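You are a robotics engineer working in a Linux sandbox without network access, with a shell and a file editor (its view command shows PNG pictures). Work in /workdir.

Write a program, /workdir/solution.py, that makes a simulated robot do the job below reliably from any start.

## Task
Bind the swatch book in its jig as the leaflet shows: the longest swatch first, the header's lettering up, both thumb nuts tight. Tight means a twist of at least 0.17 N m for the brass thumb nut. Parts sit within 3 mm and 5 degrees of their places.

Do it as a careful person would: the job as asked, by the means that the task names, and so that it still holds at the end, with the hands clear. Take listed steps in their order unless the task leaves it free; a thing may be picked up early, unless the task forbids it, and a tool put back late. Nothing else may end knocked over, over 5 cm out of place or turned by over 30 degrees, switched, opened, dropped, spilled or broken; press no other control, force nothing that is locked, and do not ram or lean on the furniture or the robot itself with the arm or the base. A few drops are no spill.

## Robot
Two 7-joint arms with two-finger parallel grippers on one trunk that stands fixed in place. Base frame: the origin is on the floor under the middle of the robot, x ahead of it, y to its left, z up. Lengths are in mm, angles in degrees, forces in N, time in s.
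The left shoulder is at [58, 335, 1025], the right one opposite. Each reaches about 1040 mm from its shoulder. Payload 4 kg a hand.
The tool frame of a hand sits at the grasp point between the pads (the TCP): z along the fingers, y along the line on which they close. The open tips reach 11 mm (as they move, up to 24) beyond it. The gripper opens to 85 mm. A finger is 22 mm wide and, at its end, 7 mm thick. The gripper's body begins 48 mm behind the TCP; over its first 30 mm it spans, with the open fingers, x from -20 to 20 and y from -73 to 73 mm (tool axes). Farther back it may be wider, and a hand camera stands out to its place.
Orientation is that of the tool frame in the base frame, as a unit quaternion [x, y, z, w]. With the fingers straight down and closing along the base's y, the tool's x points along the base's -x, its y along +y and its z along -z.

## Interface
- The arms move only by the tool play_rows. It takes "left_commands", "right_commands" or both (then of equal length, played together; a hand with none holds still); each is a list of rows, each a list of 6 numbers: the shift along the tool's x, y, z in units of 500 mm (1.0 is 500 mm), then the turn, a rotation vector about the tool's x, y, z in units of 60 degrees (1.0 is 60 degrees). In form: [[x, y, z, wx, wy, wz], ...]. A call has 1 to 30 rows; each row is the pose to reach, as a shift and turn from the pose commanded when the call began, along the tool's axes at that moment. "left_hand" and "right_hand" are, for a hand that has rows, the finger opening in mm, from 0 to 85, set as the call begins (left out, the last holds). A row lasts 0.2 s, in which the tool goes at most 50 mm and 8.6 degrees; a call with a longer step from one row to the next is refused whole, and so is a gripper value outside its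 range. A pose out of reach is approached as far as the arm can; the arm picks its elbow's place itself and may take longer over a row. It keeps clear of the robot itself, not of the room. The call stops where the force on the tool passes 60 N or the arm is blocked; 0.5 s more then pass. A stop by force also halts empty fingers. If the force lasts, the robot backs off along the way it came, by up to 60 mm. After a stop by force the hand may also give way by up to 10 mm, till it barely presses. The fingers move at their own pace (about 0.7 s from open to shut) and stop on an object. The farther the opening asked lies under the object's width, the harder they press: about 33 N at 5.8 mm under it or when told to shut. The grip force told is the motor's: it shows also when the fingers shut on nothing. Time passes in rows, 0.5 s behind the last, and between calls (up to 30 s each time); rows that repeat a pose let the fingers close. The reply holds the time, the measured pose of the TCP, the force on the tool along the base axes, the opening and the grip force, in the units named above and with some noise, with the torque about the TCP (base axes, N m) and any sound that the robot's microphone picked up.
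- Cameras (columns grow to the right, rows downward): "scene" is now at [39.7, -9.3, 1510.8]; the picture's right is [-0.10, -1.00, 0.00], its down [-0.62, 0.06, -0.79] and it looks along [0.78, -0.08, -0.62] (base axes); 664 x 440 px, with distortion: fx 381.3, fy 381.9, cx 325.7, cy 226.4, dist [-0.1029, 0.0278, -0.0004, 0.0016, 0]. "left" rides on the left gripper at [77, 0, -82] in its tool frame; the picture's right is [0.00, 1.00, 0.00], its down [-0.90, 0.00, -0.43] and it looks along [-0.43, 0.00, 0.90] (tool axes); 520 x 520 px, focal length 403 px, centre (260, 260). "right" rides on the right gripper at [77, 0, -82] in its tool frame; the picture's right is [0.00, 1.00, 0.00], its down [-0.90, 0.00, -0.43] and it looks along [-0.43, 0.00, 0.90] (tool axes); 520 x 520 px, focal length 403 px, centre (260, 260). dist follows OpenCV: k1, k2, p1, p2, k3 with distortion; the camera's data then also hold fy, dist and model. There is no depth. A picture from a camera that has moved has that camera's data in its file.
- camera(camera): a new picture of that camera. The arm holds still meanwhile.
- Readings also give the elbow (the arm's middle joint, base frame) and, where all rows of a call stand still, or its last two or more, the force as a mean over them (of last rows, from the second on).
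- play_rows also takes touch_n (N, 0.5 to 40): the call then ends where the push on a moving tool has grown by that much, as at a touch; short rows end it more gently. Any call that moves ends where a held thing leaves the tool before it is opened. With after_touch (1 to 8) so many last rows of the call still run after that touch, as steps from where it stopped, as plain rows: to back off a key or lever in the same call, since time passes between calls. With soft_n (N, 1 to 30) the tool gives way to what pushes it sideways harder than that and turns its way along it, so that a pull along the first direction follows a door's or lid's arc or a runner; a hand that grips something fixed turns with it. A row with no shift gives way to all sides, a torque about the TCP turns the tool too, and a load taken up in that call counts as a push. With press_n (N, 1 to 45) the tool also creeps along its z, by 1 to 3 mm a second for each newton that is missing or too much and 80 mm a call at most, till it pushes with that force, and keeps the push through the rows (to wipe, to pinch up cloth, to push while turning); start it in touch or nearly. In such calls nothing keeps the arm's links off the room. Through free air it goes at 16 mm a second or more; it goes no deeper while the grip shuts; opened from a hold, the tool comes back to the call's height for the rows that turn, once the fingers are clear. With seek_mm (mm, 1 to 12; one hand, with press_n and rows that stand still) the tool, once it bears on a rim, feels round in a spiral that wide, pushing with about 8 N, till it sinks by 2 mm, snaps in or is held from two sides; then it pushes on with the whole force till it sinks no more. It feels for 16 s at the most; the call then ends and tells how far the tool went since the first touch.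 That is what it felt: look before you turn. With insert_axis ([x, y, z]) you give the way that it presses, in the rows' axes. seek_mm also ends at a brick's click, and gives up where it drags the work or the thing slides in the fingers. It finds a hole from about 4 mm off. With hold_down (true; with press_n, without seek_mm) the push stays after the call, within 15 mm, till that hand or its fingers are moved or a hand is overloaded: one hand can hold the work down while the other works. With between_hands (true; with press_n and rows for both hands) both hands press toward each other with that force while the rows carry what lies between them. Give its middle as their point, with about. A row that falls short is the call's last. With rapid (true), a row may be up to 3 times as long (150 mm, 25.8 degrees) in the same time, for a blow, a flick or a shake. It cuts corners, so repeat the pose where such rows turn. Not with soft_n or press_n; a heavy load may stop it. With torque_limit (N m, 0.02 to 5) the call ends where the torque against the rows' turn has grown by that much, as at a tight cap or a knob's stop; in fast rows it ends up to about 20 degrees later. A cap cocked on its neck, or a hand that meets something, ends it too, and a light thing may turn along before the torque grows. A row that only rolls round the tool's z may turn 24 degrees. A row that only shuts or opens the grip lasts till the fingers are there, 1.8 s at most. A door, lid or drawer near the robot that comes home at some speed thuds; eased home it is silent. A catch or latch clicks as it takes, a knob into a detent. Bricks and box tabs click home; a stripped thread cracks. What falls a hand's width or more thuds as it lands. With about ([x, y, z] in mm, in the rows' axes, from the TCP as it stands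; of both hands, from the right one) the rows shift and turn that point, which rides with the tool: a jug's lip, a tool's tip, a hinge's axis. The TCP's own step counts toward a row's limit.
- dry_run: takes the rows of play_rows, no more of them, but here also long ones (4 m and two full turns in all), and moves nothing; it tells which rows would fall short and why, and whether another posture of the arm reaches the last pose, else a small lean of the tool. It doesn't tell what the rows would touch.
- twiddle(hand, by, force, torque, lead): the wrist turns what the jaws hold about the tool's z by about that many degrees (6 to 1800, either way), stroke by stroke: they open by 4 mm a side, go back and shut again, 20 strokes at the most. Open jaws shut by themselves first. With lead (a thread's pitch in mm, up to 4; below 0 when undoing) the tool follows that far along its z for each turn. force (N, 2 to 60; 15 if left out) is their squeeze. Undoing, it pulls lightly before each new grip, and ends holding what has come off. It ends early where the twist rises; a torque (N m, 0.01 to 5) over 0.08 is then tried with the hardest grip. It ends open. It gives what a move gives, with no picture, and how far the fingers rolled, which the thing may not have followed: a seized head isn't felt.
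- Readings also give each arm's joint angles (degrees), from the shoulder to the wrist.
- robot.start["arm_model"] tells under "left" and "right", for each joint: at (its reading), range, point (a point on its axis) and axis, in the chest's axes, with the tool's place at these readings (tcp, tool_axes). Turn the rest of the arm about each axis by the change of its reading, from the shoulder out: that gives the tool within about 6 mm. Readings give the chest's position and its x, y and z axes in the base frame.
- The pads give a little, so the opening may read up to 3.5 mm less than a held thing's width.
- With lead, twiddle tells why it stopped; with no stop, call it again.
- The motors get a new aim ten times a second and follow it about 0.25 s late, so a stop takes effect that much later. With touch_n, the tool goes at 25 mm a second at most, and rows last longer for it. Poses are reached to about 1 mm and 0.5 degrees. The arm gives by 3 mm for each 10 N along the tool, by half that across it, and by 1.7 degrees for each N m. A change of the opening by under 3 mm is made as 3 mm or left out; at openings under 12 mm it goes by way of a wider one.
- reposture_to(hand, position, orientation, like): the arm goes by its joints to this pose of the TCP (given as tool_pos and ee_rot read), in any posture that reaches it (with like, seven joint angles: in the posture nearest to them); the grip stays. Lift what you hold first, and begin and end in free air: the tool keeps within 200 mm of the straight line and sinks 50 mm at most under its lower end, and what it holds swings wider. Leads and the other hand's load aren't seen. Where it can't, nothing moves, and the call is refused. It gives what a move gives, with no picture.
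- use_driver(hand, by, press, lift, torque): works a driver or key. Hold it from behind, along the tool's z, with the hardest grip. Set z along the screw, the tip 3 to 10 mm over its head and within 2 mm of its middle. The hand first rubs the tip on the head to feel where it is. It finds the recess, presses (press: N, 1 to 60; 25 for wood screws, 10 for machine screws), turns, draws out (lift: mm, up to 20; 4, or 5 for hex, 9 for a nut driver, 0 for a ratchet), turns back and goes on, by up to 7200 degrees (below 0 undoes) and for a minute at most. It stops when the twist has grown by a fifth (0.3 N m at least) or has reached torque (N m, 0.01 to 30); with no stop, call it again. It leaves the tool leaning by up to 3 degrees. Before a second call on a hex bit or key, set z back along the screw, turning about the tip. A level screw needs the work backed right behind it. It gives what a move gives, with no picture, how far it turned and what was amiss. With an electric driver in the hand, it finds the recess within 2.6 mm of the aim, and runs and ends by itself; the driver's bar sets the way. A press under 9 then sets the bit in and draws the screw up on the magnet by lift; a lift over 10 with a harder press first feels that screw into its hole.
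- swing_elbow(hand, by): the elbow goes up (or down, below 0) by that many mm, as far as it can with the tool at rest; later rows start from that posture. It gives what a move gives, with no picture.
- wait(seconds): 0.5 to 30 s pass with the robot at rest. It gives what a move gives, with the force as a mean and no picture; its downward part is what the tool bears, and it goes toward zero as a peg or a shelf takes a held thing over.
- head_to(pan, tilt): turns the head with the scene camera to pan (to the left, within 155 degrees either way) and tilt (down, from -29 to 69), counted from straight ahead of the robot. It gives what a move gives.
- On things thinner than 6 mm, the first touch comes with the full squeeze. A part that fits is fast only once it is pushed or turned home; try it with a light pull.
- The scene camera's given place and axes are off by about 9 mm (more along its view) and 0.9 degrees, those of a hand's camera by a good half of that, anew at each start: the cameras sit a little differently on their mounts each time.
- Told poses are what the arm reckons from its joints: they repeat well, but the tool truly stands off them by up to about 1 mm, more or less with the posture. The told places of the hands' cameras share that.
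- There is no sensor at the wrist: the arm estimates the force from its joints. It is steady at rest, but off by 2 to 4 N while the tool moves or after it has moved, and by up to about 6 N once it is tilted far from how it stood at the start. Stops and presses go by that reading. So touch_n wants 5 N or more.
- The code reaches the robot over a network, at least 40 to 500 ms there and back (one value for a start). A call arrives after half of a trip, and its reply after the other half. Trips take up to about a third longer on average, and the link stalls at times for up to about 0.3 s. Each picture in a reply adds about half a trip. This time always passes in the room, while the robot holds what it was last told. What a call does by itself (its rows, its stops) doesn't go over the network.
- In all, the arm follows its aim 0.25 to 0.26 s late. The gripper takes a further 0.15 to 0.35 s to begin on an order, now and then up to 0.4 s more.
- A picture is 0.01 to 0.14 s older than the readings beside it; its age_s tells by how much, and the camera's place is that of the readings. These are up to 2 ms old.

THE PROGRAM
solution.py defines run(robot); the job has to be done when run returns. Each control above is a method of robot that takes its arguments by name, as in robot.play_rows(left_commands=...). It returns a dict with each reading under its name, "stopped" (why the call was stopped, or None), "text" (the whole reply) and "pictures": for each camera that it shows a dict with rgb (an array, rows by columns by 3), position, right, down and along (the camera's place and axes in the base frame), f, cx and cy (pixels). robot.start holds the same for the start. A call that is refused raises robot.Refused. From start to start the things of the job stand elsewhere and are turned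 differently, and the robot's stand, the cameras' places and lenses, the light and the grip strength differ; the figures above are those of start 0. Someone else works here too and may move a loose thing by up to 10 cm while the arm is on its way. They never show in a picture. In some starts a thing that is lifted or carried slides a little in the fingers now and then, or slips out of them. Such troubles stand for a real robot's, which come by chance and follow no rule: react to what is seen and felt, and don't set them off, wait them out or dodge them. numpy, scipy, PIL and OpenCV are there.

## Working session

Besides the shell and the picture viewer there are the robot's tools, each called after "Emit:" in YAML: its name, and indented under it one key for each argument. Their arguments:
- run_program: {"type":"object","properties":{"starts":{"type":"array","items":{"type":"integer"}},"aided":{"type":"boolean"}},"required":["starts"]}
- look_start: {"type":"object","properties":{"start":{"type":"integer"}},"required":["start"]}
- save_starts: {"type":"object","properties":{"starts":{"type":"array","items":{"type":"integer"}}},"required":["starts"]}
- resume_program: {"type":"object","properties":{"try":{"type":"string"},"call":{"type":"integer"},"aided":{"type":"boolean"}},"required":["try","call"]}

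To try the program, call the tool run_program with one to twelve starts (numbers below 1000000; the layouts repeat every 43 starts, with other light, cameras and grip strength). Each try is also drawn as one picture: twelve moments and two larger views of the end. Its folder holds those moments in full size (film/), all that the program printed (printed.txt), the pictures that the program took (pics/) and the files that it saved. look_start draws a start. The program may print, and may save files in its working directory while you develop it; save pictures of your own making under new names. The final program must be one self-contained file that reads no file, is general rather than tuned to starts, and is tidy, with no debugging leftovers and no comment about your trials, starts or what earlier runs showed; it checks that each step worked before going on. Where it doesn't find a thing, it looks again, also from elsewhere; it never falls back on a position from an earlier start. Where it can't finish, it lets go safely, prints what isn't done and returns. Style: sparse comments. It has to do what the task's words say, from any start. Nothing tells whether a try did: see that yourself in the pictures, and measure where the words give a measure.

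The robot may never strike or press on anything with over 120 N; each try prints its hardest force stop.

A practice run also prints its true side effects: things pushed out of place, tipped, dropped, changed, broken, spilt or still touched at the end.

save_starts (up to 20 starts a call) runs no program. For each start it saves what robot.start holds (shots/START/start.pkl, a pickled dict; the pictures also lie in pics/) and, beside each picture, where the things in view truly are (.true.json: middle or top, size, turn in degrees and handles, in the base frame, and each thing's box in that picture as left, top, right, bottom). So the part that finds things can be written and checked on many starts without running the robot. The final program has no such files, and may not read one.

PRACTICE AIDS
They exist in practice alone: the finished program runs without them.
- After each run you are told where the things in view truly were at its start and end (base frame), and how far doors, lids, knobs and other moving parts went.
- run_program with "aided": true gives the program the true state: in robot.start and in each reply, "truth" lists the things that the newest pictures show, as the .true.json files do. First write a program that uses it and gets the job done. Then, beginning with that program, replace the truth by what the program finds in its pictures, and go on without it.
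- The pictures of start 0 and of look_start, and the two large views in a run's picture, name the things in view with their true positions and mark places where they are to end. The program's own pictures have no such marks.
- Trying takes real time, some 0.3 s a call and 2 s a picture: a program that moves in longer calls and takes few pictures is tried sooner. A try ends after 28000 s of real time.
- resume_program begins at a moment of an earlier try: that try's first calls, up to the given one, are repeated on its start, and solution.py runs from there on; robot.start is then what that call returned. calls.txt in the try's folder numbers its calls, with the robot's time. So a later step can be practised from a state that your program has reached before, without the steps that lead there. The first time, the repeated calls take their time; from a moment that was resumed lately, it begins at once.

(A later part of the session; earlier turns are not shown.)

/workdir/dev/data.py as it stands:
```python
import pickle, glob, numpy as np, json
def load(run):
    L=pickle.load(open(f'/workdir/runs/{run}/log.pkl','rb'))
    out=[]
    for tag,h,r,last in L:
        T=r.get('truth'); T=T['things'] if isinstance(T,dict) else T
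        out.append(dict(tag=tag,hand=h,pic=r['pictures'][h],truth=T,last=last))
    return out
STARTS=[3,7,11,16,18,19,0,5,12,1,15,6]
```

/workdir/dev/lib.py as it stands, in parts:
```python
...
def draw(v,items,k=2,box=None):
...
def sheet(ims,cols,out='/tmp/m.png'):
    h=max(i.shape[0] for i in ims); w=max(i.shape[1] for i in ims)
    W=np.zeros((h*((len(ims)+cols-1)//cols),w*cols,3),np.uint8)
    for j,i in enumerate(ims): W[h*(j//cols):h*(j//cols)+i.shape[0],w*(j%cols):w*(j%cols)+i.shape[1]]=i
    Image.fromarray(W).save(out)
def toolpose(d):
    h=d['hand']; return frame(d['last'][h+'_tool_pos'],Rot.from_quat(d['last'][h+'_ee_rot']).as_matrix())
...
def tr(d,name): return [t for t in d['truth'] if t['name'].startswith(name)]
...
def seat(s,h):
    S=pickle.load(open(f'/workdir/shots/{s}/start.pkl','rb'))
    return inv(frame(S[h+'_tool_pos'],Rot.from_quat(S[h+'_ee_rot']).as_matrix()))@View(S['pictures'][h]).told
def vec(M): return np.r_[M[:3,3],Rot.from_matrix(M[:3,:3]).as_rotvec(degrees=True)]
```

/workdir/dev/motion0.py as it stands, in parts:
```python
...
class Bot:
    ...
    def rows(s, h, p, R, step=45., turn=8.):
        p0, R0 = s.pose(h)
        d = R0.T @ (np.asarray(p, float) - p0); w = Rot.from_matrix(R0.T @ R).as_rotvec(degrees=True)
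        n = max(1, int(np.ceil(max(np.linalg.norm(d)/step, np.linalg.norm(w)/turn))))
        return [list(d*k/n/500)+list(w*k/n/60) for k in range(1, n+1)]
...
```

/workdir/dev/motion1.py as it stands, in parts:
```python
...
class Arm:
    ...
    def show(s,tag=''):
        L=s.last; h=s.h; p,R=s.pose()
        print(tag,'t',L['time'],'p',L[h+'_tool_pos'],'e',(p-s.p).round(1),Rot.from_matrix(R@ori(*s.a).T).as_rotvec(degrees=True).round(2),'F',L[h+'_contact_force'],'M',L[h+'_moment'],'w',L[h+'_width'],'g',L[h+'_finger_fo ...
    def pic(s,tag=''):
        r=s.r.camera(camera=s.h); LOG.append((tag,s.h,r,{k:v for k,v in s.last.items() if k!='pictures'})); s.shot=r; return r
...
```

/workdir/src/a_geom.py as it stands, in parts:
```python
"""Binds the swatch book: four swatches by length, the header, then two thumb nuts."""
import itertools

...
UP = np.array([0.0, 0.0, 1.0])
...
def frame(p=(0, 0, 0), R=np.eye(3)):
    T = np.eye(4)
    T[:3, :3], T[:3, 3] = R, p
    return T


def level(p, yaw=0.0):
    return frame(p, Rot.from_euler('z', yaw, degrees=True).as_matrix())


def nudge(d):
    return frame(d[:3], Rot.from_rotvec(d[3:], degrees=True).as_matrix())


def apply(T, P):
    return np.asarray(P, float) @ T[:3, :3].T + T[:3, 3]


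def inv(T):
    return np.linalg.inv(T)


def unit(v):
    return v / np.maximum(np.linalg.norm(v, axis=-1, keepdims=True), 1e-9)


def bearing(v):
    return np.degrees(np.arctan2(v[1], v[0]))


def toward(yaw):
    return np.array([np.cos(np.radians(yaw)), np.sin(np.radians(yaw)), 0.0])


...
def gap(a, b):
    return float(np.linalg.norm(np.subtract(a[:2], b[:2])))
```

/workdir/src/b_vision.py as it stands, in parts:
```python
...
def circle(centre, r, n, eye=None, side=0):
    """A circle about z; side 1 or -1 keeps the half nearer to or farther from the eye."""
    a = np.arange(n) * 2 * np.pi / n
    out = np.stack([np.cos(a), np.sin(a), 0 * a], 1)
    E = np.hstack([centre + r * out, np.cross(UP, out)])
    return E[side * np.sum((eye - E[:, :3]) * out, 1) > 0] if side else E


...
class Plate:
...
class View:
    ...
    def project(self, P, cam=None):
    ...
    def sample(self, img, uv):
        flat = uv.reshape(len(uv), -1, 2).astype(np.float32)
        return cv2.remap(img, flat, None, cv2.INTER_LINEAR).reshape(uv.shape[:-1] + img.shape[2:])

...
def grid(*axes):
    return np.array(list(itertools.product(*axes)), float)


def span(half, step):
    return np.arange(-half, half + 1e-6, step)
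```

```bash
cd /workdir/dev; cat > t7.py <<'E'
from lib import *
M0=pickle.load(open('mounts2.pkl','rb'))
for gam in (0,.5,1,1.5,2.2):
  R={'left':[],'right':[]}
  for s in STARTS:
    D=load(f'007_start{s}')
    for h,name,P in (('left','walnut',Plate('h',91,9,eyelets=False)),('right','cream',Plate('c',190))):
        C=[d for d in D if d['tag']=='cal' and d['hand']==h]
        c=np.array(tr(C[0],name)[0]['centre'])
        T0=level([c[0],c[1],769],90) if h=='left' else level([c[0]+95-45.5,c[1],766],0)
        for d in C:
            v=View(d['pic']); v.cam=toolpose(d)@seat(s,h)@M0[s,h]@nudge(np.array([0,0,0,0,0,0.]))
            if gam: v.tone=cv2.GaussianBlur((v.rgb/100)**gam/gam,(0,0),.7)
            T=fit([v],P.edges,T0,[5,5,5,3,3,3],(8,5,3,2,1.5))
            R[h].append(vec(inv(T0)@T))
  for h in R: print(gam,h,np.mean(R[h],0),np.std(R[h],0))
ims=[]
for s in (1,3,16):
    D=load(f'007_start{s}'); h='left'; P=Plate('h',91,9,eyelets=False)
    for d in [d for d in D if d['tag']=='cal' and d['hand']==h][::3]:
        c=np.array(tr(d,'walnut')[0]['centre']); T0=level([c[0],c[1],769],90)
        v=View(d['pic']); v.cam=toolpose(d)@seat(s,h)@M0[s,h]
        ims.append(draw(v,[],4,(v.project(apply(T0,[25,0,0])),80)))
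sheet(ims,3)
E
python t7.py
```

```text
0 left [-0.05  0.33 -1.88  1.29  0.41  0.  ] [0.35 0.47 0.51 1.32 0.66 0.23]
0 right [-0.01 -0.22  0.95  0.02 -0.24 -0.01] [0.61 0.48 0.63 0.25 0.23 0.1 ]
0.5 left [-0.02  0.35 -1.88  1.22  0.41  0.01] [0.35 0.47 0.51 1.39 0.65 0.23]
0.5 right [ 0.02 -0.22  0.79  0.01 -0.22 -0.01] [0.59 0.47 0.6  0.26 0.2  0.1 ]
1 left [-0.08  0.27 -1.94  1.63  0.28 -0.  ] [0.37 0.43 0.49 1.46 0.59 0.21]
1 right [ 0.16 -0.18  0.39 -0.01 -0.09 -0.  ] [0.52 0.46 0.58 0.24 0.19 0.1 ]
1.5 left [-0.07  0.16 -2.    1.65  0.3  -0.01] [0.37 0.45 0.51 1.64 0.5  0.22]
1.5 right [ 0.25 -0.17  0.12 -0.02 -0.01 -0.  ] [0.48 0.46 0.56 0.19 0.13 0.1 ]
2.2 left [ 0.06  0.02 -2.14  1.52  0.49 -0.06] [0.41 0.56 1.07 1.75 0.77 0.4 ]
2.2 right [ 0.26 -0.17 -0.05  0.06  0.   -0.  ] [0.48 0.45 0.57 0.21 0.13 0.1 ]
```

View /tmp/m.png

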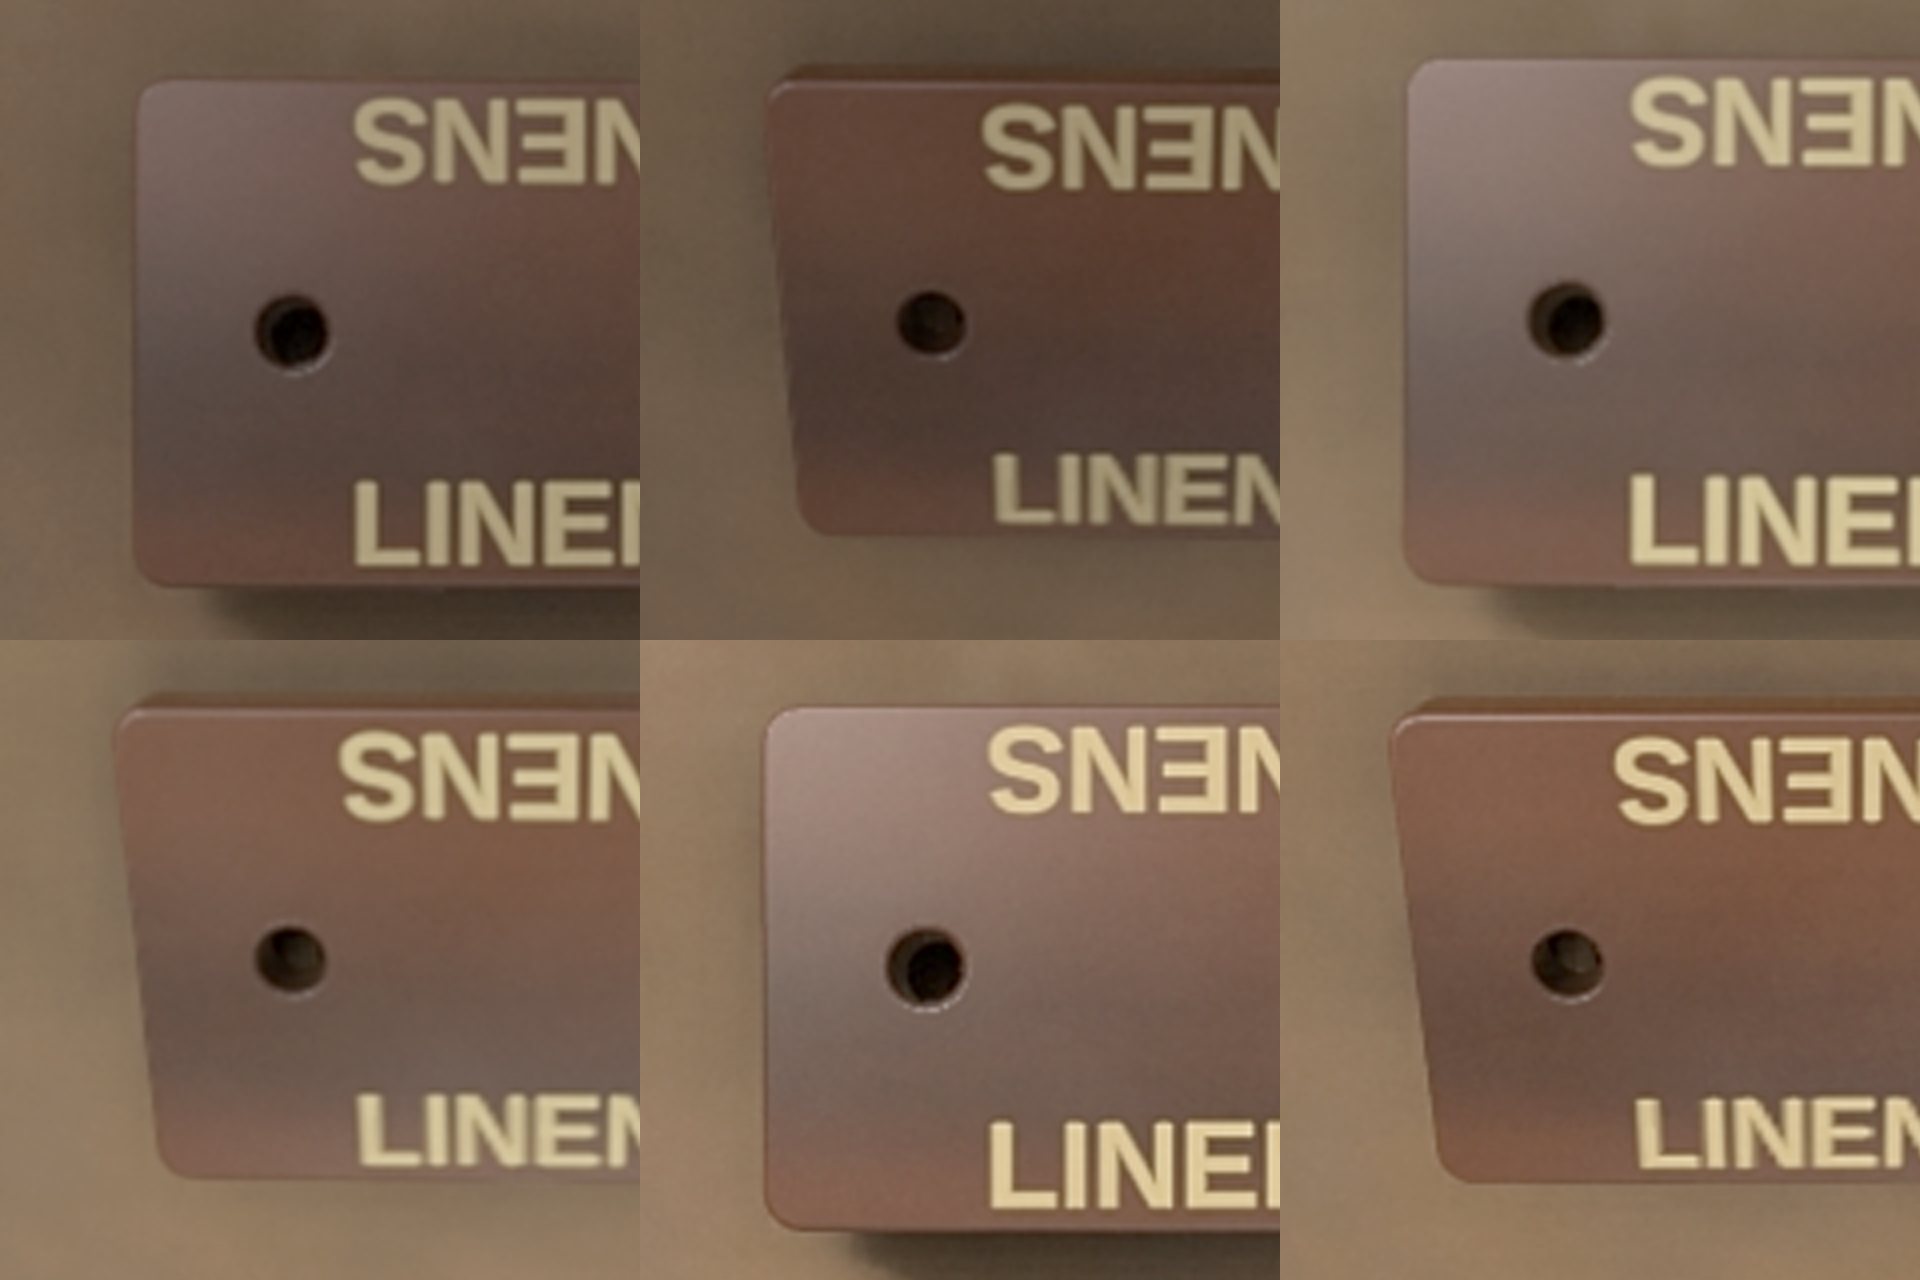

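```bash
cd /workdir/dev; cat > t8.py <<'E'
from lib import *
M0=pickle.load(open('mounts2.pkl','rb'))
ims=[];rows=[]
for s in STARTS:
    D=load(f'007_start{s}')
    for d in D:
        if d['tag'] not in('survey','nut'): continue
        h=d['hand']; v=View(d['pic']); v.cam=toolpose(d)@seat(s,h)@M0[s,h]
        L=np.log(cv2.GaussianBlur(v.rgb,(0,0),1.5)+8)
        ch=np.dstack([L[...,1]-L[...,2],L[...,0]-L[...,1],L[...,1]])
        J=np.array(tr(D[1],'binding')[0]['centre'])
        G=grid(span(140,10),span(330,10),[2])+J; uv=v.project(G); ok=(uv>5).all(1)&(uv[:,0]<515)&(uv[:,1]<330)
        if d['tag']=='nut': continue
        b=np.median(v.sample(ch,uv[ok]),0)
        for t in tr(d,'brass'):
            c=np.array(t['centre'])+[0,0,7*np.cos(np.radians(t['tilt']))]; u=v.project(c)
            if (u>20).all() and u[0]<500 and (u[1]<320 or (150<u[0]<370 and u[1]<500)):
                k=np.median(v.sample(ch,v.project(circle(c,7,16)[:,:3])),0)
                rows.append(np.r_[k-b,b]); print(s,h,t['tilt'],k-b,b)
                ims.append(draw(v,[],2,(u,40)))
sheet(ims,10)
E
python t8.py
```

```text
3 right 29 [ 0.47  0.04 -0.09] [0.31 0.25 4.55]
3 right 0 [0.49 0.03 0.14] [0.31 0.25 4.55]
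7 right 0 [ 0.51  0.03 -0.23] [0.3  0.23 4.71]
7 right 48 [ 0.44  0.01 -0.26] [0.29 0.23 4.69]
11 left 27 [ 0.47  0.02 -0.23] [0.27 0.2  4.42]
16 right 27 [ 0.53  0.04 -0.33] [0.26 0.19 4.61]
16 right 25 [ 0.47  0.02 -0.18] [0.25 0.19 4.58]
18 right 90 [ 0.4   0.02 -0.25] [0.29 0.21 4.69]
18 right 90 [ 0.41  0.03 -0.66] [0.28 0.21 4.68]
19 right 0 [ 0.5   0.03 -0.18] [0.26 0.18 4.71]
19 right 90 [ 0.39  0.02 -0.39] [0.26 0.18 4.71]
0 right 0 [ 0.49  0.03 -0.11] [0.32 0.22 4.64]
0 right 0 [ 0.49  0.03 -0.1 ] [0.32 0.22 4.64]
5 right 0 [ 0.47  0.02 -0.19] [0.25 0.22 4.72]
12 right 0 [0.47 0.04 0.09] [0.28 0.14 4.56]
12 right 0 [0.47 0.04 0.09] [0.27 0.13 4.65]
1 right 0 [ 0.46 -0.    0.54] [0.32 0.3  4.51]
1 right 0 [ 0.56  0.05 -0.37] [0.31 0.29 4.5 ]
15 left 0 [ 0.5   0.02 -0.22] [0.27 0.2  4.65]
6 right 0 [0.47 0.02 0.04] [0.32 0.2  4.51]
```

View /tmp/m.png

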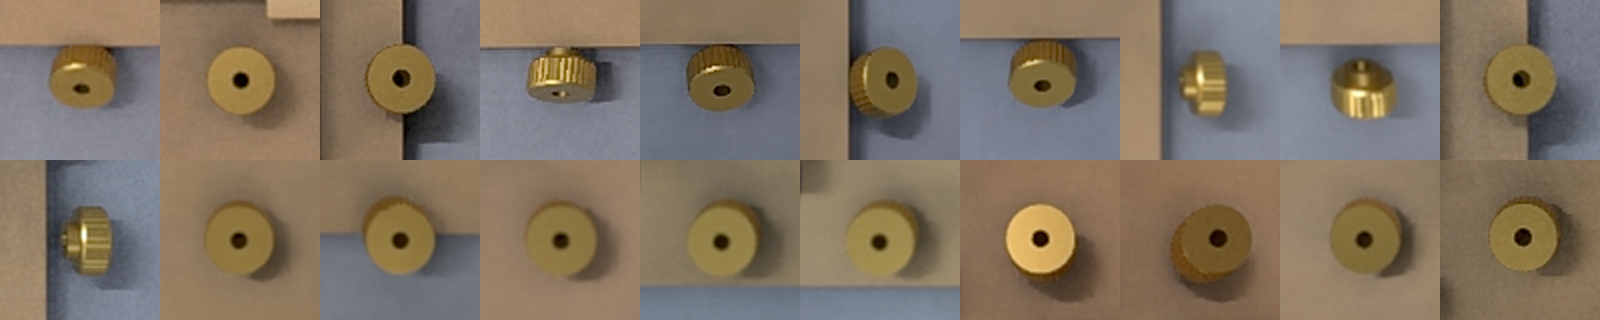

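```bash
cd /workdir; cat > src/b_vision.py <<'E'

def grid(*axes):
    return np.array(list(itertools.product(*axes)), float)


def span(half, step):
    return np.arange(-half, half + 1e-6, step)


# ---------------------------------------------------------------- models: edge samples, as rows of point and tangent

def segment(a, b, pitch=3.0):
    a, b = np.array(a, float), np.array(b, float)
    n = max(2, int(np.linalg.norm(b - a) / pitch))
    P = a + (b - a) * ((np.arange(n) + 0.5) / n)[:, None]
    return np.hstack([P, np.tile(unit(b - a), (n, 1))])


def outward(E):
    return np.cross(E[:, 3:], UP)


def facing(E, eye):
    return np.sum((eye - E[:, :3]) * outward(E), 1)


def circle(centre, r, n):
    a = np.arange(n) * 2 * np.pi / n
    out = np.stack([np.cos(a), np.sin(a), 0 * a], 1)
    return np.hstack([centre + r * out, np.cross(UP, out)])


def flanks(centre, r, z0, z1, eye, pitch):
    """The two outlines of an upright cylinder."""
    d = (eye - centre) * [1, 1, 0]
    if np.linalg.norm(d) < 2 * r + 5:
        return np.zeros((0, 6))
    side = r * unit(np.cross(UP, d))
    return np.vstack([segment(centre + s * side + z0 * UP, centre + s * side + z1 * UP, pitch) for s in (1, -1)])


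class Plate:
    def __init__(self, name, length, width, thick, head, bevel=0.0, eyelets=False):
        self.name, self.length, self.width, self.thick = name, length, width, thick
        self.head, self.tail, self.eyelets = head, head - length, eyelets
        h, t, w, r = head - bevel, self.tail + bevel, width / 2 - bevel, 5
        pitch = max(2.0, length / 100)
        self.sides = [segment([h, r - w, 0], [h, w - r, 0], pitch), segment([h - r, w, 0], [t + r, w, 0], 1.5 * pitch),
                      segment([t, w - r, 0], [t, r - w, 0], pitch), segment([t + r, -w, 0], [h - r, -w, 0], 1.5 * pitch)]
        self.rim = np.vstack(self.sides)

    def outline(self, eye):
        """The top face's edges, without those that a side face shows next to."""
        return self.rim[facing(self.rim, eye) < 0.05 * eye[2]]

    def holes(self, eye):
        E = np.vstack([circle(c, 3.5, 32) for c in HOLES])
        return np.vstack([E[facing(E, eye) > 0]] + [circle(c, 5.7, 32) for c in HOLES]) if self.eyelets else E

    def edges(self, eye):
        return np.vstack([self.outline(eye), self.holes(eye)])

    def box(self, T, below=0.0):
        depth = self.thick + below
        return T @ frame([self.head - self.length / 2, 0, -depth / 2]), np.array([self.length, self.width, depth]) / 2


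HOLES = np.array([[28.5, 0, 0], [-28.5, 0, 0]])
SWATCHES = [Plate(f'{n} mm swatch', n, 54, 6, 45.5, eyelets=True) for n in (225, 190, 155, 120)]
HEADER = Plate('header', 91, 54, 9, 45.5, bevel=0.35)
PLATES = SWATCHES + [HEADER]
BACK = Plate('back', 256, 62, 8, 50.5, bevel=0.3)
BOARD = Plate('jig', 680, 300, 12, 340)
POST_HEIGHT = 44.0


def post_edges(eye, base, posts=HOLES):
    """The posts, from a height over the back upward."""
    E = []
    for c in posts:
        shoulder = circle(c + (POST_HEIGHT - 1) * UP, 3, 16)
        E += [circle(c + POST_HEIGHT * UP, 2, 12), shoulder[facing(shoulder, eye) < 0.5 * eye[2]],
              flanks(c, 3, max(base + 1, POST_HEIGHT - 20), POST_HEIGHT - 1, eye, 1.0)]
    return np.vstack(E)


def nut_edges(eye):
    """A nut's frame lies in the middle of its knurled disc; the collar points down."""
    rings = [(12.2, 4.8, 48), (12.2, -4.8, 32), (3.35, 5, 24), (3.35, -9, 16), (6.8, -8.8, 24)]
    E = np.vstack([circle(z * UP, r, n) for r, z, n in rings]
                  + [flanks(0 * UP, 12.5, -4, 4, eye, 1.2), flanks(0 * UP, 7, -8.5, -5.5, eye, 1.0)])
    Q = E[:, None, :3] + unit(eye - E[:, :3])[:, None] * np.arange(1, 26, 1.5)[:, None]
    r, z = np.hypot(Q[..., 0], Q[..., 1]), Q[..., 2]
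    return E[~np.any((r < 11.8) & (abs(z) < 4.6) | (r < 6.5) & (z < 0) & (z > -8.6), 1)]


def tip_reach(width):
    """How far the finger tips stand beyond the TCP."""
    return np.sqrt(57.5 ** 2 - (width / 2 - 5.5) ** 2) - 33


def finger_edges(width):
    z, E = tip_reach(width), []
    for s in (1, -1):
        y = s * (width / 2 + 0.1)
        E += [segment([x, y + s * out, z - 35.5], [x, y + s * out, z - 6], 1.5) for x, out in ((11, 6.6), (11, 1.45), (-11, 0))]
        E += [segment([-6, y, z], [6, y, z], 1.0), segment([11, y + 2 * s, z - 37.6], [11, y + 6 * s, z - 37.6], 1.0)]
    return np.vstack(E)


def finger_hulls(width):
    z, y = tip_reach(width), width / 2
    pad = np.vstack([grid((-11, 11), (y, y + 7), (z, z - 38)), grid((-8, 8), (y + 13,), (z - 10, z - 38))])
    links = np.vstack([grid((-14, 14), (y + 1, y + 22), (z - 36,)), grid((-20, 20), (10, 73), (-30, -48))])
    return [hull * [1, s, 1] for hull in (pad, links) for s in (1, -1)]


# ---------------------------------------------------------------- pictures

class View:
    def __init__(self, pic):
        self.rgb = pic['rgb'].astype(np.float32)
        self.tone = cv2.GaussianBlur((self.rgb / 100) ** 1.6, (0, 0), 0.7)
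        self.log = np.log(cv2.GaussianBlur(self.rgb, (0, 0), 1.0) + 8)
        self.cam = frame(pic['position'], np.array([pic['right'], pic['down'], pic['along']]).T)
        self.f = np.array([pic['f'], pic.get('fy', pic['f'])])
        self.c = np.array([pic['cx'], pic['cy']]) - 0.5
        self.dist = pic.get('dist')
        self.free = np.zeros(self.rgb.shape[:2], np.uint8)
        self.free[4:-4, 4:-4] = 1

    def project(self, P):
        Q = (P - self.cam[:3, 3]) @ self.cam[:3, :3]
        q = Q[..., :2] / np.maximum(Q[..., 2:], 1e-3)
        if self.dist is not None:
            r2 = np.minimum(np.sum(q * q, -1, keepdims=True), 2)
            q = q * (1 + self.dist[0] * r2 + self.dist[1] * r2 * r2)
        return np.clip(q * self.f + self.c, -1e4, 1e4)

    def on_plane(self, uv, z):
        q = (np.asarray(uv, float) - self.c) / self.f
        ray = np.concatenate([q, np.ones_like(q[..., :1])], -1) @ self.cam[:3, :3].T
        return self.cam[:3, 3] + ray * (z - self.cam[2, 3]) / ray[..., 2:]

    def eye(self, T):
        return apply(inv(T), self.cam[:3, 3])

    def sample(self, img, uv):
        flat = uv.reshape(len(uv), -1, 2).astype(np.float32)
        return cv2.remap(img, flat, None, cv2.INTER_LINEAR).reshape(uv.shape[:-1] + img.shape[2:])

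    def colour(self, P):
        return self.sample(self.log, self.project(P))

    def sees(self, P):
        return self.sample(self.free, self.project(P)) > 0 if len(P) else np.zeros(0, bool)

    def stencil(self, hulls, margin=0):
        mask = np.zeros_like(self.free)
        for P in hulls:
            ring = cv2.convexHull(np.round(self.project(P)).astype(np.int32))
            cv2.fillConvexPoly(mask, ring, 1)
            if margin:
                cv2.polylines(mask, [ring], True, 1, 2 * margin)
        return mask > 0

    def without(self, hulls, margin=3):
        """This view, blind to what these bodies hide."""
        v = copy.copy(self)
        v.free = self.free * ~self.stencil(hulls, margin)
        return v

    def normals(self, T, E):
        uv = self.project(apply(T, E[:, :3]))
        t = unit(self.project(apply(T, E[:, :3] + 0.1 * E[:, 3:])) - uv)
        return uv, t, t[:, ::-1] * [1, -1]

    def seek(self, T, E, reach):
        """For each edge sample: its place and normal in the picture, and the offset and strength of the edge there."""
        uv, t, n = self.normals(T, E)
        s = np.arange(-reach - 1, reach + 1.1, 0.5)
        line = uv[:, None] + s[:, None] * n[:, None]
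        tone = sum(self.sample(self.tone, line + k * t[:, None]) for k in (-1, 0, 1)) / 3
        g = np.linalg.norm(tone[:, 2:] - tone[:, :-2], axis=2)
        peak = (g[:, 1:-1] >= g[:, :-2]) & (g[:, 1:-1] >= g[:, 2:])
        strength = peak * g[:, 1:-1] / (1.6 * tone[:, 2:-2].mean(2) + 0.3)
        s = s[2:-2]
        k = np.argmax(np.sqrt(strength) * np.exp(-0.5 * (s / reach) ** 2), 1)
        i = np.arange(len(k))
        a, b, c = g[i, k], g[i, k + 1], g[i, k + 2]
        return uv, n, s[k] + 0.25 * np.clip((c - a) / np.maximum(2 * b - a - c, 1e-6), -1, 1), strength[i, k]

    def match(self, T, E, shifts, blur=1.0):
        """How well the edges meet the picture's, for each of many shifts of the model."""
        if not len(E):
            return np.zeros(len(shifts))
        n = 1.5 * blur * self.normals(T, E)[2]
        log = cv2.GaussianBlur(self.log, (0, 0), blur)
        uv = self.project(apply(T, E[:, :3]) + shifts[:, None])
        step = np.linalg.norm(self.sample(log, uv + n) - self.sample(log, uv - n), axis=2)
        return np.sum(step / (step + 0.3) * self.sample(self.free, uv), 1)


def support(views, edges, T, within=1.2):
    """The share of a model's edges in view that the pictures bear out."""
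    hits = []
    for v in views:
        E = edges(v.eye(T))
        E = E[v.sees(apply(T, E[:, :3]))]
        if len(E):
            _, _, off, strength = v.seek(T, E, within + 1)
            hits += list((abs(off) < within) & (strength > 0.035))
    return float(np.mean(hits)) if len(hits) >= 10 else 0.0


def snap(views, edges, T, shifts, blur=1.0):
    score = sum(v.match(T, edges(v.eye(T)), shifts, blur) for v in views)
    return frame(shifts[np.argmax(score)]) @ T


def fit(terms, T, sigma, reaches=(8, 4, 2.5, 2)):
    """Moves the pose T, by about sigma (mm, degrees), till the edges of each (view, edges) lie on the picture's."""
    sigma = np.array(sigma, float)
    x = np.zeros(6)
    for reach in reaches:
        now, found = T @ nudge(x), []
        for v, edges in terms:
            E = edges(v.eye(now))
            E = E[v.sees(apply(now, E[:, :3]))]
            if len(E):
                uv, n, off, strength = v.seek(now, E, reach)
                found.append((v, E[:, :3], n, np.sum(uv * n, 1) + off, np.clip(strength / 0.1, 0, 1) ** 2))
        if not found:
            break

        def misfit(x):
            now = T @ nudge(x)
            return np.concatenate([np.sum(v.project(apply(now, P)) * n, 1) - d for v, P, n, d, _ in found])

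        weight = np.concatenate([f[-1] for f in found])
        r = misfit(x)
        J = np.stack([(misfit(x + 0.01 * e) - r) / 0.01 for e in np.eye(6)], 1)
        step = np.zeros(6)
        for width in (1.0, 0.6, 0.4, 0.3, 0.25, 0.25):
            w = weight / (1 + ((r + J @ step) / (width * reach)) ** 2) ** 2
            step = -np.linalg.solve(J.T * w @ J + np.diag(sigma ** -2.0), J.T * w @ r + x / sigma ** 2)
        x = x + step
    return T @ nudge(x)


def each(views, edges):
    return [(v, edges) for v in views]

E
sed -i 's/^import itertools/import copy\nimport itertools/; /^HOLE_GAP/d' src/a_geom.py
cat > src/c_find.py <<'E'

# ---------------------------------------------------------------- finding things

def find_camera(shots, told):
    """The camera's true pose in the tool frame, from pictures of the fingers; shots are (view, opening)."""
    terms = []
    for v, width in shots:
        v.cam = np.eye(4)
        terms.append((v, lambda eye, E=finger_edges(width): E))
    T = inv(told)
    shifts = grid(span(20, 2), span(20, 2), span(28, 2))
    score = sum(v.match(T, edges(None)[::3], shifts, 2.5) for v, edges in terms)
    tries = [fit(terms, frame(s) @ T, [5, 5, 5, 0.7, 0.7, 0.7], (8, 6, 4, 3, 2, 2)) for s in shifts[np.argsort(-score)[:4]]]
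    quality = [np.mean([support([v], edges, T, 0.7) for v, edges in terms]) for T in tries]
    return inv(tries[np.argmax(quality)]) if max(quality) > 0.8 else None


def find_board(views, T, shifts, turns, band):
    """The jig is a warm rectangle on a cool bench. Gives its pose and the contrast round it."""
    E = BOARD.rim[::5]
    best = (0.0, T)
    for turn in turns:
        now = T @ level((0, 0, 0), turn)
        inner, outer = (apply(now, E[:, :3] + s * band * outward(E)) + shifts[:, None] for s in (-1, 1))
        total, count = 0, 0.2 * len(E)
        for v in views:
            step = v.colour(inner) - v.colour(outer)
            seen = v.sees(inner) & v.sees(outer)
            total = total + np.sum(np.clip(step[..., 0] - step[..., 2], -0.1, 0.4) / 0.4 * seen, 1)
            count = count + seen.sum(1)
        score = total / count
        if score.max() > best[0]:
            best = (score.max(), frame(shifts[score > score.max() - 0.01].mean(0)) @ now)
    return best[1], best[0]


def find_back(views, board):
    """The back lies lengthwise in the middle of the jig; the posts tell which is its bound end."""
    mid = snap(views, lambda eye: BACK.rim, board @ frame([BACK.length / 2 - BACK.head, 0, BACK.thick]),
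               grid(span(70, 1.5), span(70, 1.5), [0]), 1.5)
    T = fit(each(views, BACK.outline), mid, [3, 3, 0.3, 0.01, 0.01, 2], (6, 4, 2.5, 2))
    ends = [T, T @ level([BACK.head + BACK.tail, 0, 0], 180)]
    T = max(ends, key=lambda T: sum(v.match(T, post_edges(v.eye(T), 0), np.zeros((1, 3)))[0] for v in views))
    return T if support(views, BACK.outline, T, 2.0) > 0.5 else None


def dark_spots(v, z):
    """Pixels that look like a hole in something about z high."""
    r = 3.5 * v.f[0] / np.linalg.norm(v.on_plane(v.c, z) - v.cam[:3, 3])
    grey = v.log.mean(2)
    core = cv2.GaussianBlur(grey, (0, 0), 0.45 * r)
    ring = cv2.GaussianBlur(grey, (0, 0), 0.35 * r)
    around = [cv2.warpAffine(ring, np.c_[np.eye(2), 2.1 * r * toward(a)[:2]], grey.shape[::-1], borderMode=cv2.BORDER_REPLICATE)
              for a in range(0, 360, 30)]
    depth = (np.sort(around, 0)[1] - core) * v.free
    rows, cols = np.nonzero((depth > 0.2) & (depth >= cv2.dilate(depth, np.ones((2 * int(2 * r) + 1,) * 2))))
    return np.stack([cols, rows], 1)[np.argsort(-depth[rows, cols])[:25]].astype(float)


def contrast(views, T, E):
    """The step in colour across a straight piece of outline, in the view that shows it best."""
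    best = 0.0
    for v in views:
        inner, outer = (apply(T, E[:, :3] + s * outward(E)) for s in (-2.0, 3.0))
        seen = v.sees(inner) & v.sees(outer)
        if seen.sum() >= 0.3 * len(E):
            best = max(best, np.linalg.norm(np.median((v.colour(inner) - v.colour(outer))[seen], 0)))
    return best


def plate_score(views, plate, T):
    """High only where both ends, and both sides up to the tail, show."""
    head, left, tail, right = plate.sides
    pieces = head, tail, left[-12:], right[:12], left[:12], right[-12:]
    return float(np.sort([contrast(views, T, E) for E in pieces]) @ [0.8, 0.2, 0, 0, 0, 0])


def find_plates(views, board, wanted):
    """Pairs of holes give the candidates; the outline tells which plate it is."""
    z = board[2, 3] + 12
    found = {}
    for v in views:
        for pair in itertools.combinations(dark_spots(v, z), 2):
            a, b = v.on_plane(pair, z)
            top = v.cam[2, 3] - (v.cam[2, 3] - z) * 57 / max(gap(a, b), 1)
            if not z - 32 < top < z + 60:
                continue
            a, b = v.on_plane(pair, top)
            T = fit([(v, HEADER.holes)], level((a + b) / 2, bearing(a - b)), [2, 2, 3, 0.1, 0.1, 2], (3, 2))
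            for now in (T, T @ level((0, 0, 0), 180)):
                if min(contrast([v], now, E) for E in (HEADER.sides[1], HEADER.sides[3])) < 0.04:
                    break
                now = fit([(v, lambda eye: np.vstack([HEADER.sides[i] for i in (0, 1, 3)] + [HEADER.holes(eye)]))],
                          now, [2, 2, 5, 0.1, 1, 2], (4, 3, 2))
                for plate in wanted:
                    pose = fit([(v, plate.edges)], now, [1, 1, 3, 2, 4, 1], (5, 3, 2))
                    quality = support([v], plate.edges, pose)
                    score = min(plate_score(views, plate, pose), 0.3) * quality
                    if quality > 0.55 and score > max(0.06, found.get(plate, (0,))[0]):
                        found[plate] = score, pose
    return found


def brass_mask(v, ground):
    """Brass is yellower than the board, whose colour in this camera is ground; a glare is nearly white."""
    d = v.log - ground
    yellow = (d[..., 1] - d[..., 2] > 0.24) & (abs(d[..., 0] - d[..., 1]) < 0.25)
    glare = (v.rgb[..., :2].min(2) > 225) & (v.rgb[..., 0] >= v.rgb[..., 2])
    return ((yellow | glare) & (v.free > 0)).astype(np.uint8)


def find_brass(v, ground, z):
    """Places of nut-sized patches of brass."""
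    scale = v.f[0] / np.linalg.norm(v.on_plane(v.c, z) - v.cam[:3, 3])
    disc = cv2.getStructuringElement(cv2.MORPH_ELLIPSE, (2 * int(2.5 * scale) + 1,) * 2)
    mask = cv2.morphologyEx(cv2.morphologyEx(brass_mask(v, ground), cv2.MORPH_CLOSE, disc), cv2.MORPH_OPEN, disc)
    places = []
    for contour in cv2.findContours(mask, cv2.RETR_EXTERNAL, cv2.CHAIN_APPROX_NONE)[0]:
        P = v.on_plane(contour[:, 0], z)[:, :2].astype(np.float32)
        centre, size, _ = cv2.minAreaRect(P)
        if 16 < max(size) < 42 and 150 < cv2.contourArea(P) < 950:
            places.append(np.array([*centre, z]))
    return places


def nut_hulls(T):
    return [apply(T, np.vstack([circle(z * UP, r, 20)[:, :3] for z in ends])) for r, ends in ((12.4, (-4.8, 4.8)), (7, (-9, -5)))]


def nut_score(views, grounds, T):
    """How well a nut in this pose explains the brass and the edges in the pictures."""
    overlaps = []
    for v, ground in zip(views, grounds):
        hulls = nut_hulls(T)
        model, near = (v.stencil(hulls, m) & (v.free > 0) for m in (0, 12))
        bore = v.stencil([apply(T, circle(z * UP, 3.6, 12)[:, :3]) for z in (5, -9) if z * v.eye(T)[2] > z * z])
        brass = (brass_mask(v, ground) > 0) & near
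        overlaps.append(np.sum(brass & model & ~bore) / max(np.sum((brass | model) & ~bore), 1))
    return np.mean(overlaps) * support(views, nut_edges, T)


def find_nut(views, grounds, place):
    """The pose of the nut near this place, however it lies, and its score."""
    leans = [(0, 0), (180, 0)] + [(35, a) for a in range(0, 360, 60)] + [(90, a) for a in range(0, 360, 45)]
    best = (0.0, None)
    for lean, way in leans:
        T = frame(place, Rot.from_euler('ZY', [way, lean], degrees=True).as_matrix())
        T = snap(views, lambda eye: nut_edges(eye)[::2], T, grid(span(3, 1.5), span(3, 1.5), span(6, 3)), 2.0)
        T = fit(each(views, nut_edges), T, [5, 5, 5, 20, 20, 0.01], (8, 6, 4, 3, 2))
        score = nut_score(views, grounds, T)
        if score > best[0]:
            best = (score, T)
    return best[1], best[0]

E
cd dev; cat >> lib.py <<'E'
def shot(d,s,eyes):
    v=View(d['pic']); h=d['hand']; tool=toolpose(d); v.cam=tool@eyes[s,h]
    return v.without([apply(tool,H) for H in finger_hulls(d['last'][h+'_width'])])
E
cat > t9.py <<'E'
from lib import *
import time
M0=pickle.load(open('mounts2.pkl','rb')); eyes={}
for s in STARTS:
    D=load(f'007_start{s}')
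    for h in ('left','right'):
        C=[d for d in D if d['tag']=='cal' and d['hand']==h]; t0=time.time()
        eyes[s,h]=find_camera([(View(d['pic']),d['last'][h+'_width']) for d in C[:3:2]],seat(s,h))
        print(s,h,vec(inv(seat(s,h)@M0[s,h])@eyes[s,h]),round(time.time()-t0,1))
pickle.dump(eyes,open('eyes.pkl','wb'))
for s in range(20):
    S=pickle.load(open(f'/workdir/shots/{s}/start.pkl','rb')); v=View(S['pictures']['scene']); t0=time.time()
    best=max((find_board([v],level([700,0,z],90),grid(span(300,12),span(480,12),[0]),span(20,10),16) for z in (700,750,800)),key=lambda r:r[1])
    print(s,vec(best[0]),round(best[1],2),round(time.time()-t0,1))
E
python t9.py
```

```text
Traceback (most recent call last):
  File "/workdir/dev/t9.py", line 8, in <module>
    eyes[s,h]=find_camera([(View(d['pic']),d['last'][h+'_width']) for d in C[:3:2]],seat(s,h))
                                                                                    ~~~~^^^^^
  File "/workdir/dev/lib.py", line 28, in seat
    return inv(frame(S[h+'_tool_pos'],Rot.from_quat(S[h+'_ee_rot']).as_matrix()))@View(S['pictures'][h]).told
                                                                                  ^^^^^^^^^^^^^^^^^^^^^^^^^^^
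AttributeError: 'View' object has no attribute 'told'
```

```bash
cd /workdir/dev; sed -i "s/View(S\['pictures'\]\[h\]).told/View(S['pictures'][h]).cam/" lib.py; python t9.py
```

```text
3 left [ 0.12  0.46  0.01  0.24 -0.06  0.02] 0.4
3 right [ 0.    0.18 -0.03  0.11  0.    0.01] 0.3
7 left [ 0.06  0.15 -0.07  0.09 -0.03  0.01] 0.4
7 right [ 0.04  0.18 -0.09  0.09 -0.02  0.01] 0.4
11 left [ 0.    0.51 -0.23  0.31  0.   -0.01] 0.4
11 right [ 0.03  0.33 -0.06  0.2  -0.04 -0.03] 0.4
16 left [ 0.09  0.2  -0.02  0.11 -0.04  0.01] 0.4
16 right [-0.08  0.13  0.02  0.08  0.04 -0.  ] 0.4
18 left [-0.09  0.11  0.02  0.03  0.03 -0.02] 0.4
18 right [ 0.04  0.03  0.11 -0.01 -0.02 -0.01] 0.4
19 left [ 0.07  0.45  0.01  0.26 -0.05 -0.01] 0.4
19 right [ 0.04  0.59 -0.16  0.37 -0.03 -0.01] 0.3
0 left [ 0.11  0.02  0.33 -0.04 -0.05  0.02] 0.4
0 right [ 0.06  0.07  0.12  0.01 -0.03  0.  ] 0.3
5 left [ 0.14  0.26  0.05  0.12 -0.06  0.03] 0.3
5 right [ 0.1   0.29  0.11  0.17 -0.05  0.01] 0.3
12 left [ 0.1   0.16  0.05  0.06 -0.05  0.01] 0.3
12 right [ 0.1   0.27  0.04  0.15 -0.04  0.02] 0.3
1 left [ 0.2   0.08  0.09  0.   -0.08  0.02] 0.3
1 right [-0.03  0.08  0.13  0.02  0.01 -0.  ] 0.3
15 left [ 0.09  0.35  0.08  0.17 -0.05  0.  ] 0.3
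15 right [-0.01  0.33  0.09  0.17 -0.01 -0.01] 0.3
6 left [ 0.11  0.29 -0.2   0.2  -0.05  0.01] 0.3
6 right [ 0.03  0.2  -0.13  0.12 -0.01  0.01] 0.3
0 [752.8 -38.4 750.    0.    0.   90. ] 0.83 1.0
1 [640. -72. 750.   0.   0.  90.] 0.82 0.9
2 [ 676. -144.  750.    0.    0.   90.] 0.82 0.9
3 [658.   6. 750.   0.   0.  90.] 0.78 0.9
4 [688. -48. 750.   0.   0.  90.] 0.81 0.8
5 [736. -96. 750.   0.   0.  90.] 0.74 0.8
6 [676.  36. 700.   0.   0.  90.] 0.77 0.9
7 [ 712. -126.  750.    0.    0.   90.] 0.79 1.0
8 [732.  20. 750.   0.   0.  90.] 0.78 1.2
9 [652. -72. 750.   0.   0.  90.] 0.82 1.3
10 [700. -36. 750.   0.   0.  90.] 0.82 1.3
11 [ 634. -144.  750.    0.    0.   90.] 0.8 1.2
12 [ 646. -180.  750.    0.    0.   90.] 0.8 1.2
13 [ 652. -126.  750.    0.    0.   90.] 0.82 1.2
14 [652. -12. 750.   0.   0.  90.] 0.77 1.0
15 [712. -90. 750.   0.   0.  90.] 0.77 0.9
16 [ 634. -132.  750.    0.    0.   90.] 0.79 1.0
17 [676. -36. 700.   0.   0.  90.] 0.79 1.2
18 [658.   0. 750.   0.   0.  90.] 0.8 1.2
19 [661. -36. 750.   0.   0.  90.] 0.78 1.2
```

```bash
cd /workdir/dev; cat > t10.py <<'E'
import lib
from lib import *
DD={s:[d for d in load(f'007_start{s}') if d['tag']=='cal'] for s in STARTS}
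def mk(splay,dw,L):
    def fe(width):
        z, E = tip_reach(width), []
        for s in (1, -1):
            y = s * (width / 2 + dw)
            E += [segment([x, y + s * (out-splay), z - 35.5], [x, y + s * out, z - 6], 1.5) for x, out in ((11, 6.6), (11, 1.45), (-11, 0))]
            E += [segment([-6, y, z], [6, y, z], 1.0), segment([11, y + 2 * s, z - L], [11, y + 6 * s, z - L], 1.0)]
        return np.vstack(E)
    return fe
for par in ((0,.1,37.6),(.06,.1,37.6),(-.06,.1,37.6),(0,.2,37.6),(0,.1,37.5)):
  lib.finger_edges=mk(*par); R={'left':[],'right':[]}; Ms=[];Q=[]
  for s in STARTS:
    for h,name,P in (('left','walnut',HEADER),('right','cream',SWATCHES[1])):
        C=[d for d in DD[s] if d['hand']==h]
        sh=[(View(d['pic']),d['last'][h+'_width']) for d in C[:3:2]]
        eye=find_camera(sh,seat(s,h)); Ms.append(vec(inv(seat(s,h))@eye))
        Q.append([support([v],lambda e:lib.finger_edges(w),inv(eye),.3) for v,w in sh])
        c=np.array(tr(C[0],name)[0]['centre'])
        T0=level([c[0],c[1],769],90) if h=='left' else level([c[0]+95-45.5,c[1],766],0)
        for d in C:
            v=shot(d,s,{(s,h):eye})
            T=fit([(v,P.edges)],T0,[5,5,5,3,3,3],(8,5,3,2,1.5)); e=vec(inv(T0)@T); Rc=v.cam[:3,:3].T@T0[:3,:3]
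            R[h].append(np.r_[Rc@e[:3],Rc@e[3:]])
  print(par,'mount',np.mean(Ms,0),np.mean(Q,0))
  for h in R: print('   ',h,np.mean(R[h],0),np.std(R[h],0))
E
python t10.py
```

```text
(0, 0.1, 37.6) mount [-0.01  1.3   0.1   0.3  -0.06 -0.17] [0.93 0.54]
    left [-0.12  0.05  0.35 -0.01  0.23 -0.1 ] [0.5  0.48 0.6  1.18 0.99 0.22]
    right [ 0.1  -0.28 -0.15  0.1   0.01  0.01] [0.53 0.44 0.6  0.16 0.21 0.11]
(0.06, 0.1, 37.6) mount [-0.01  1.39  0.13  0.33 -0.07 -0.17] [0.94 0.62]
    left [-0.11  0.04  0.37 -0.02  0.2  -0.1 ] [0.5  0.48 0.6  1.21 1.02 0.22]
    right [ 0.09 -0.3  -0.14  0.14  0.    0.01] [0.53 0.45 0.61 0.17 0.21 0.11]
(-0.06, 0.1, 37.6) mount [-0.01  1.2   0.07  0.25 -0.06 -0.17] [0.9  0.47]
    left [-0.1   0.07  0.32 -0.03  0.2  -0.11] [0.51 0.47 0.58 1.16 1.01 0.22]
    right [ 0.11 -0.25 -0.14  0.05  0.    0.01] [0.53 0.43 0.61 0.15 0.21 0.11]Traceback (most recent call last):
  File "/workdir/dev/t10.py", line 19, in <module>
    eye=find_camera(sh,seat(s,h)); Ms.append(vec(inv(seat(s,h))@eye))
                                                 ~~~~~~~~~~~~~~^~~~
ValueError: matmul: Input operand 1 does not have enough dimensions (has 0, gufunc core with signature (n?,k),(k,m?)->(n?,m?) requires 1)
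```

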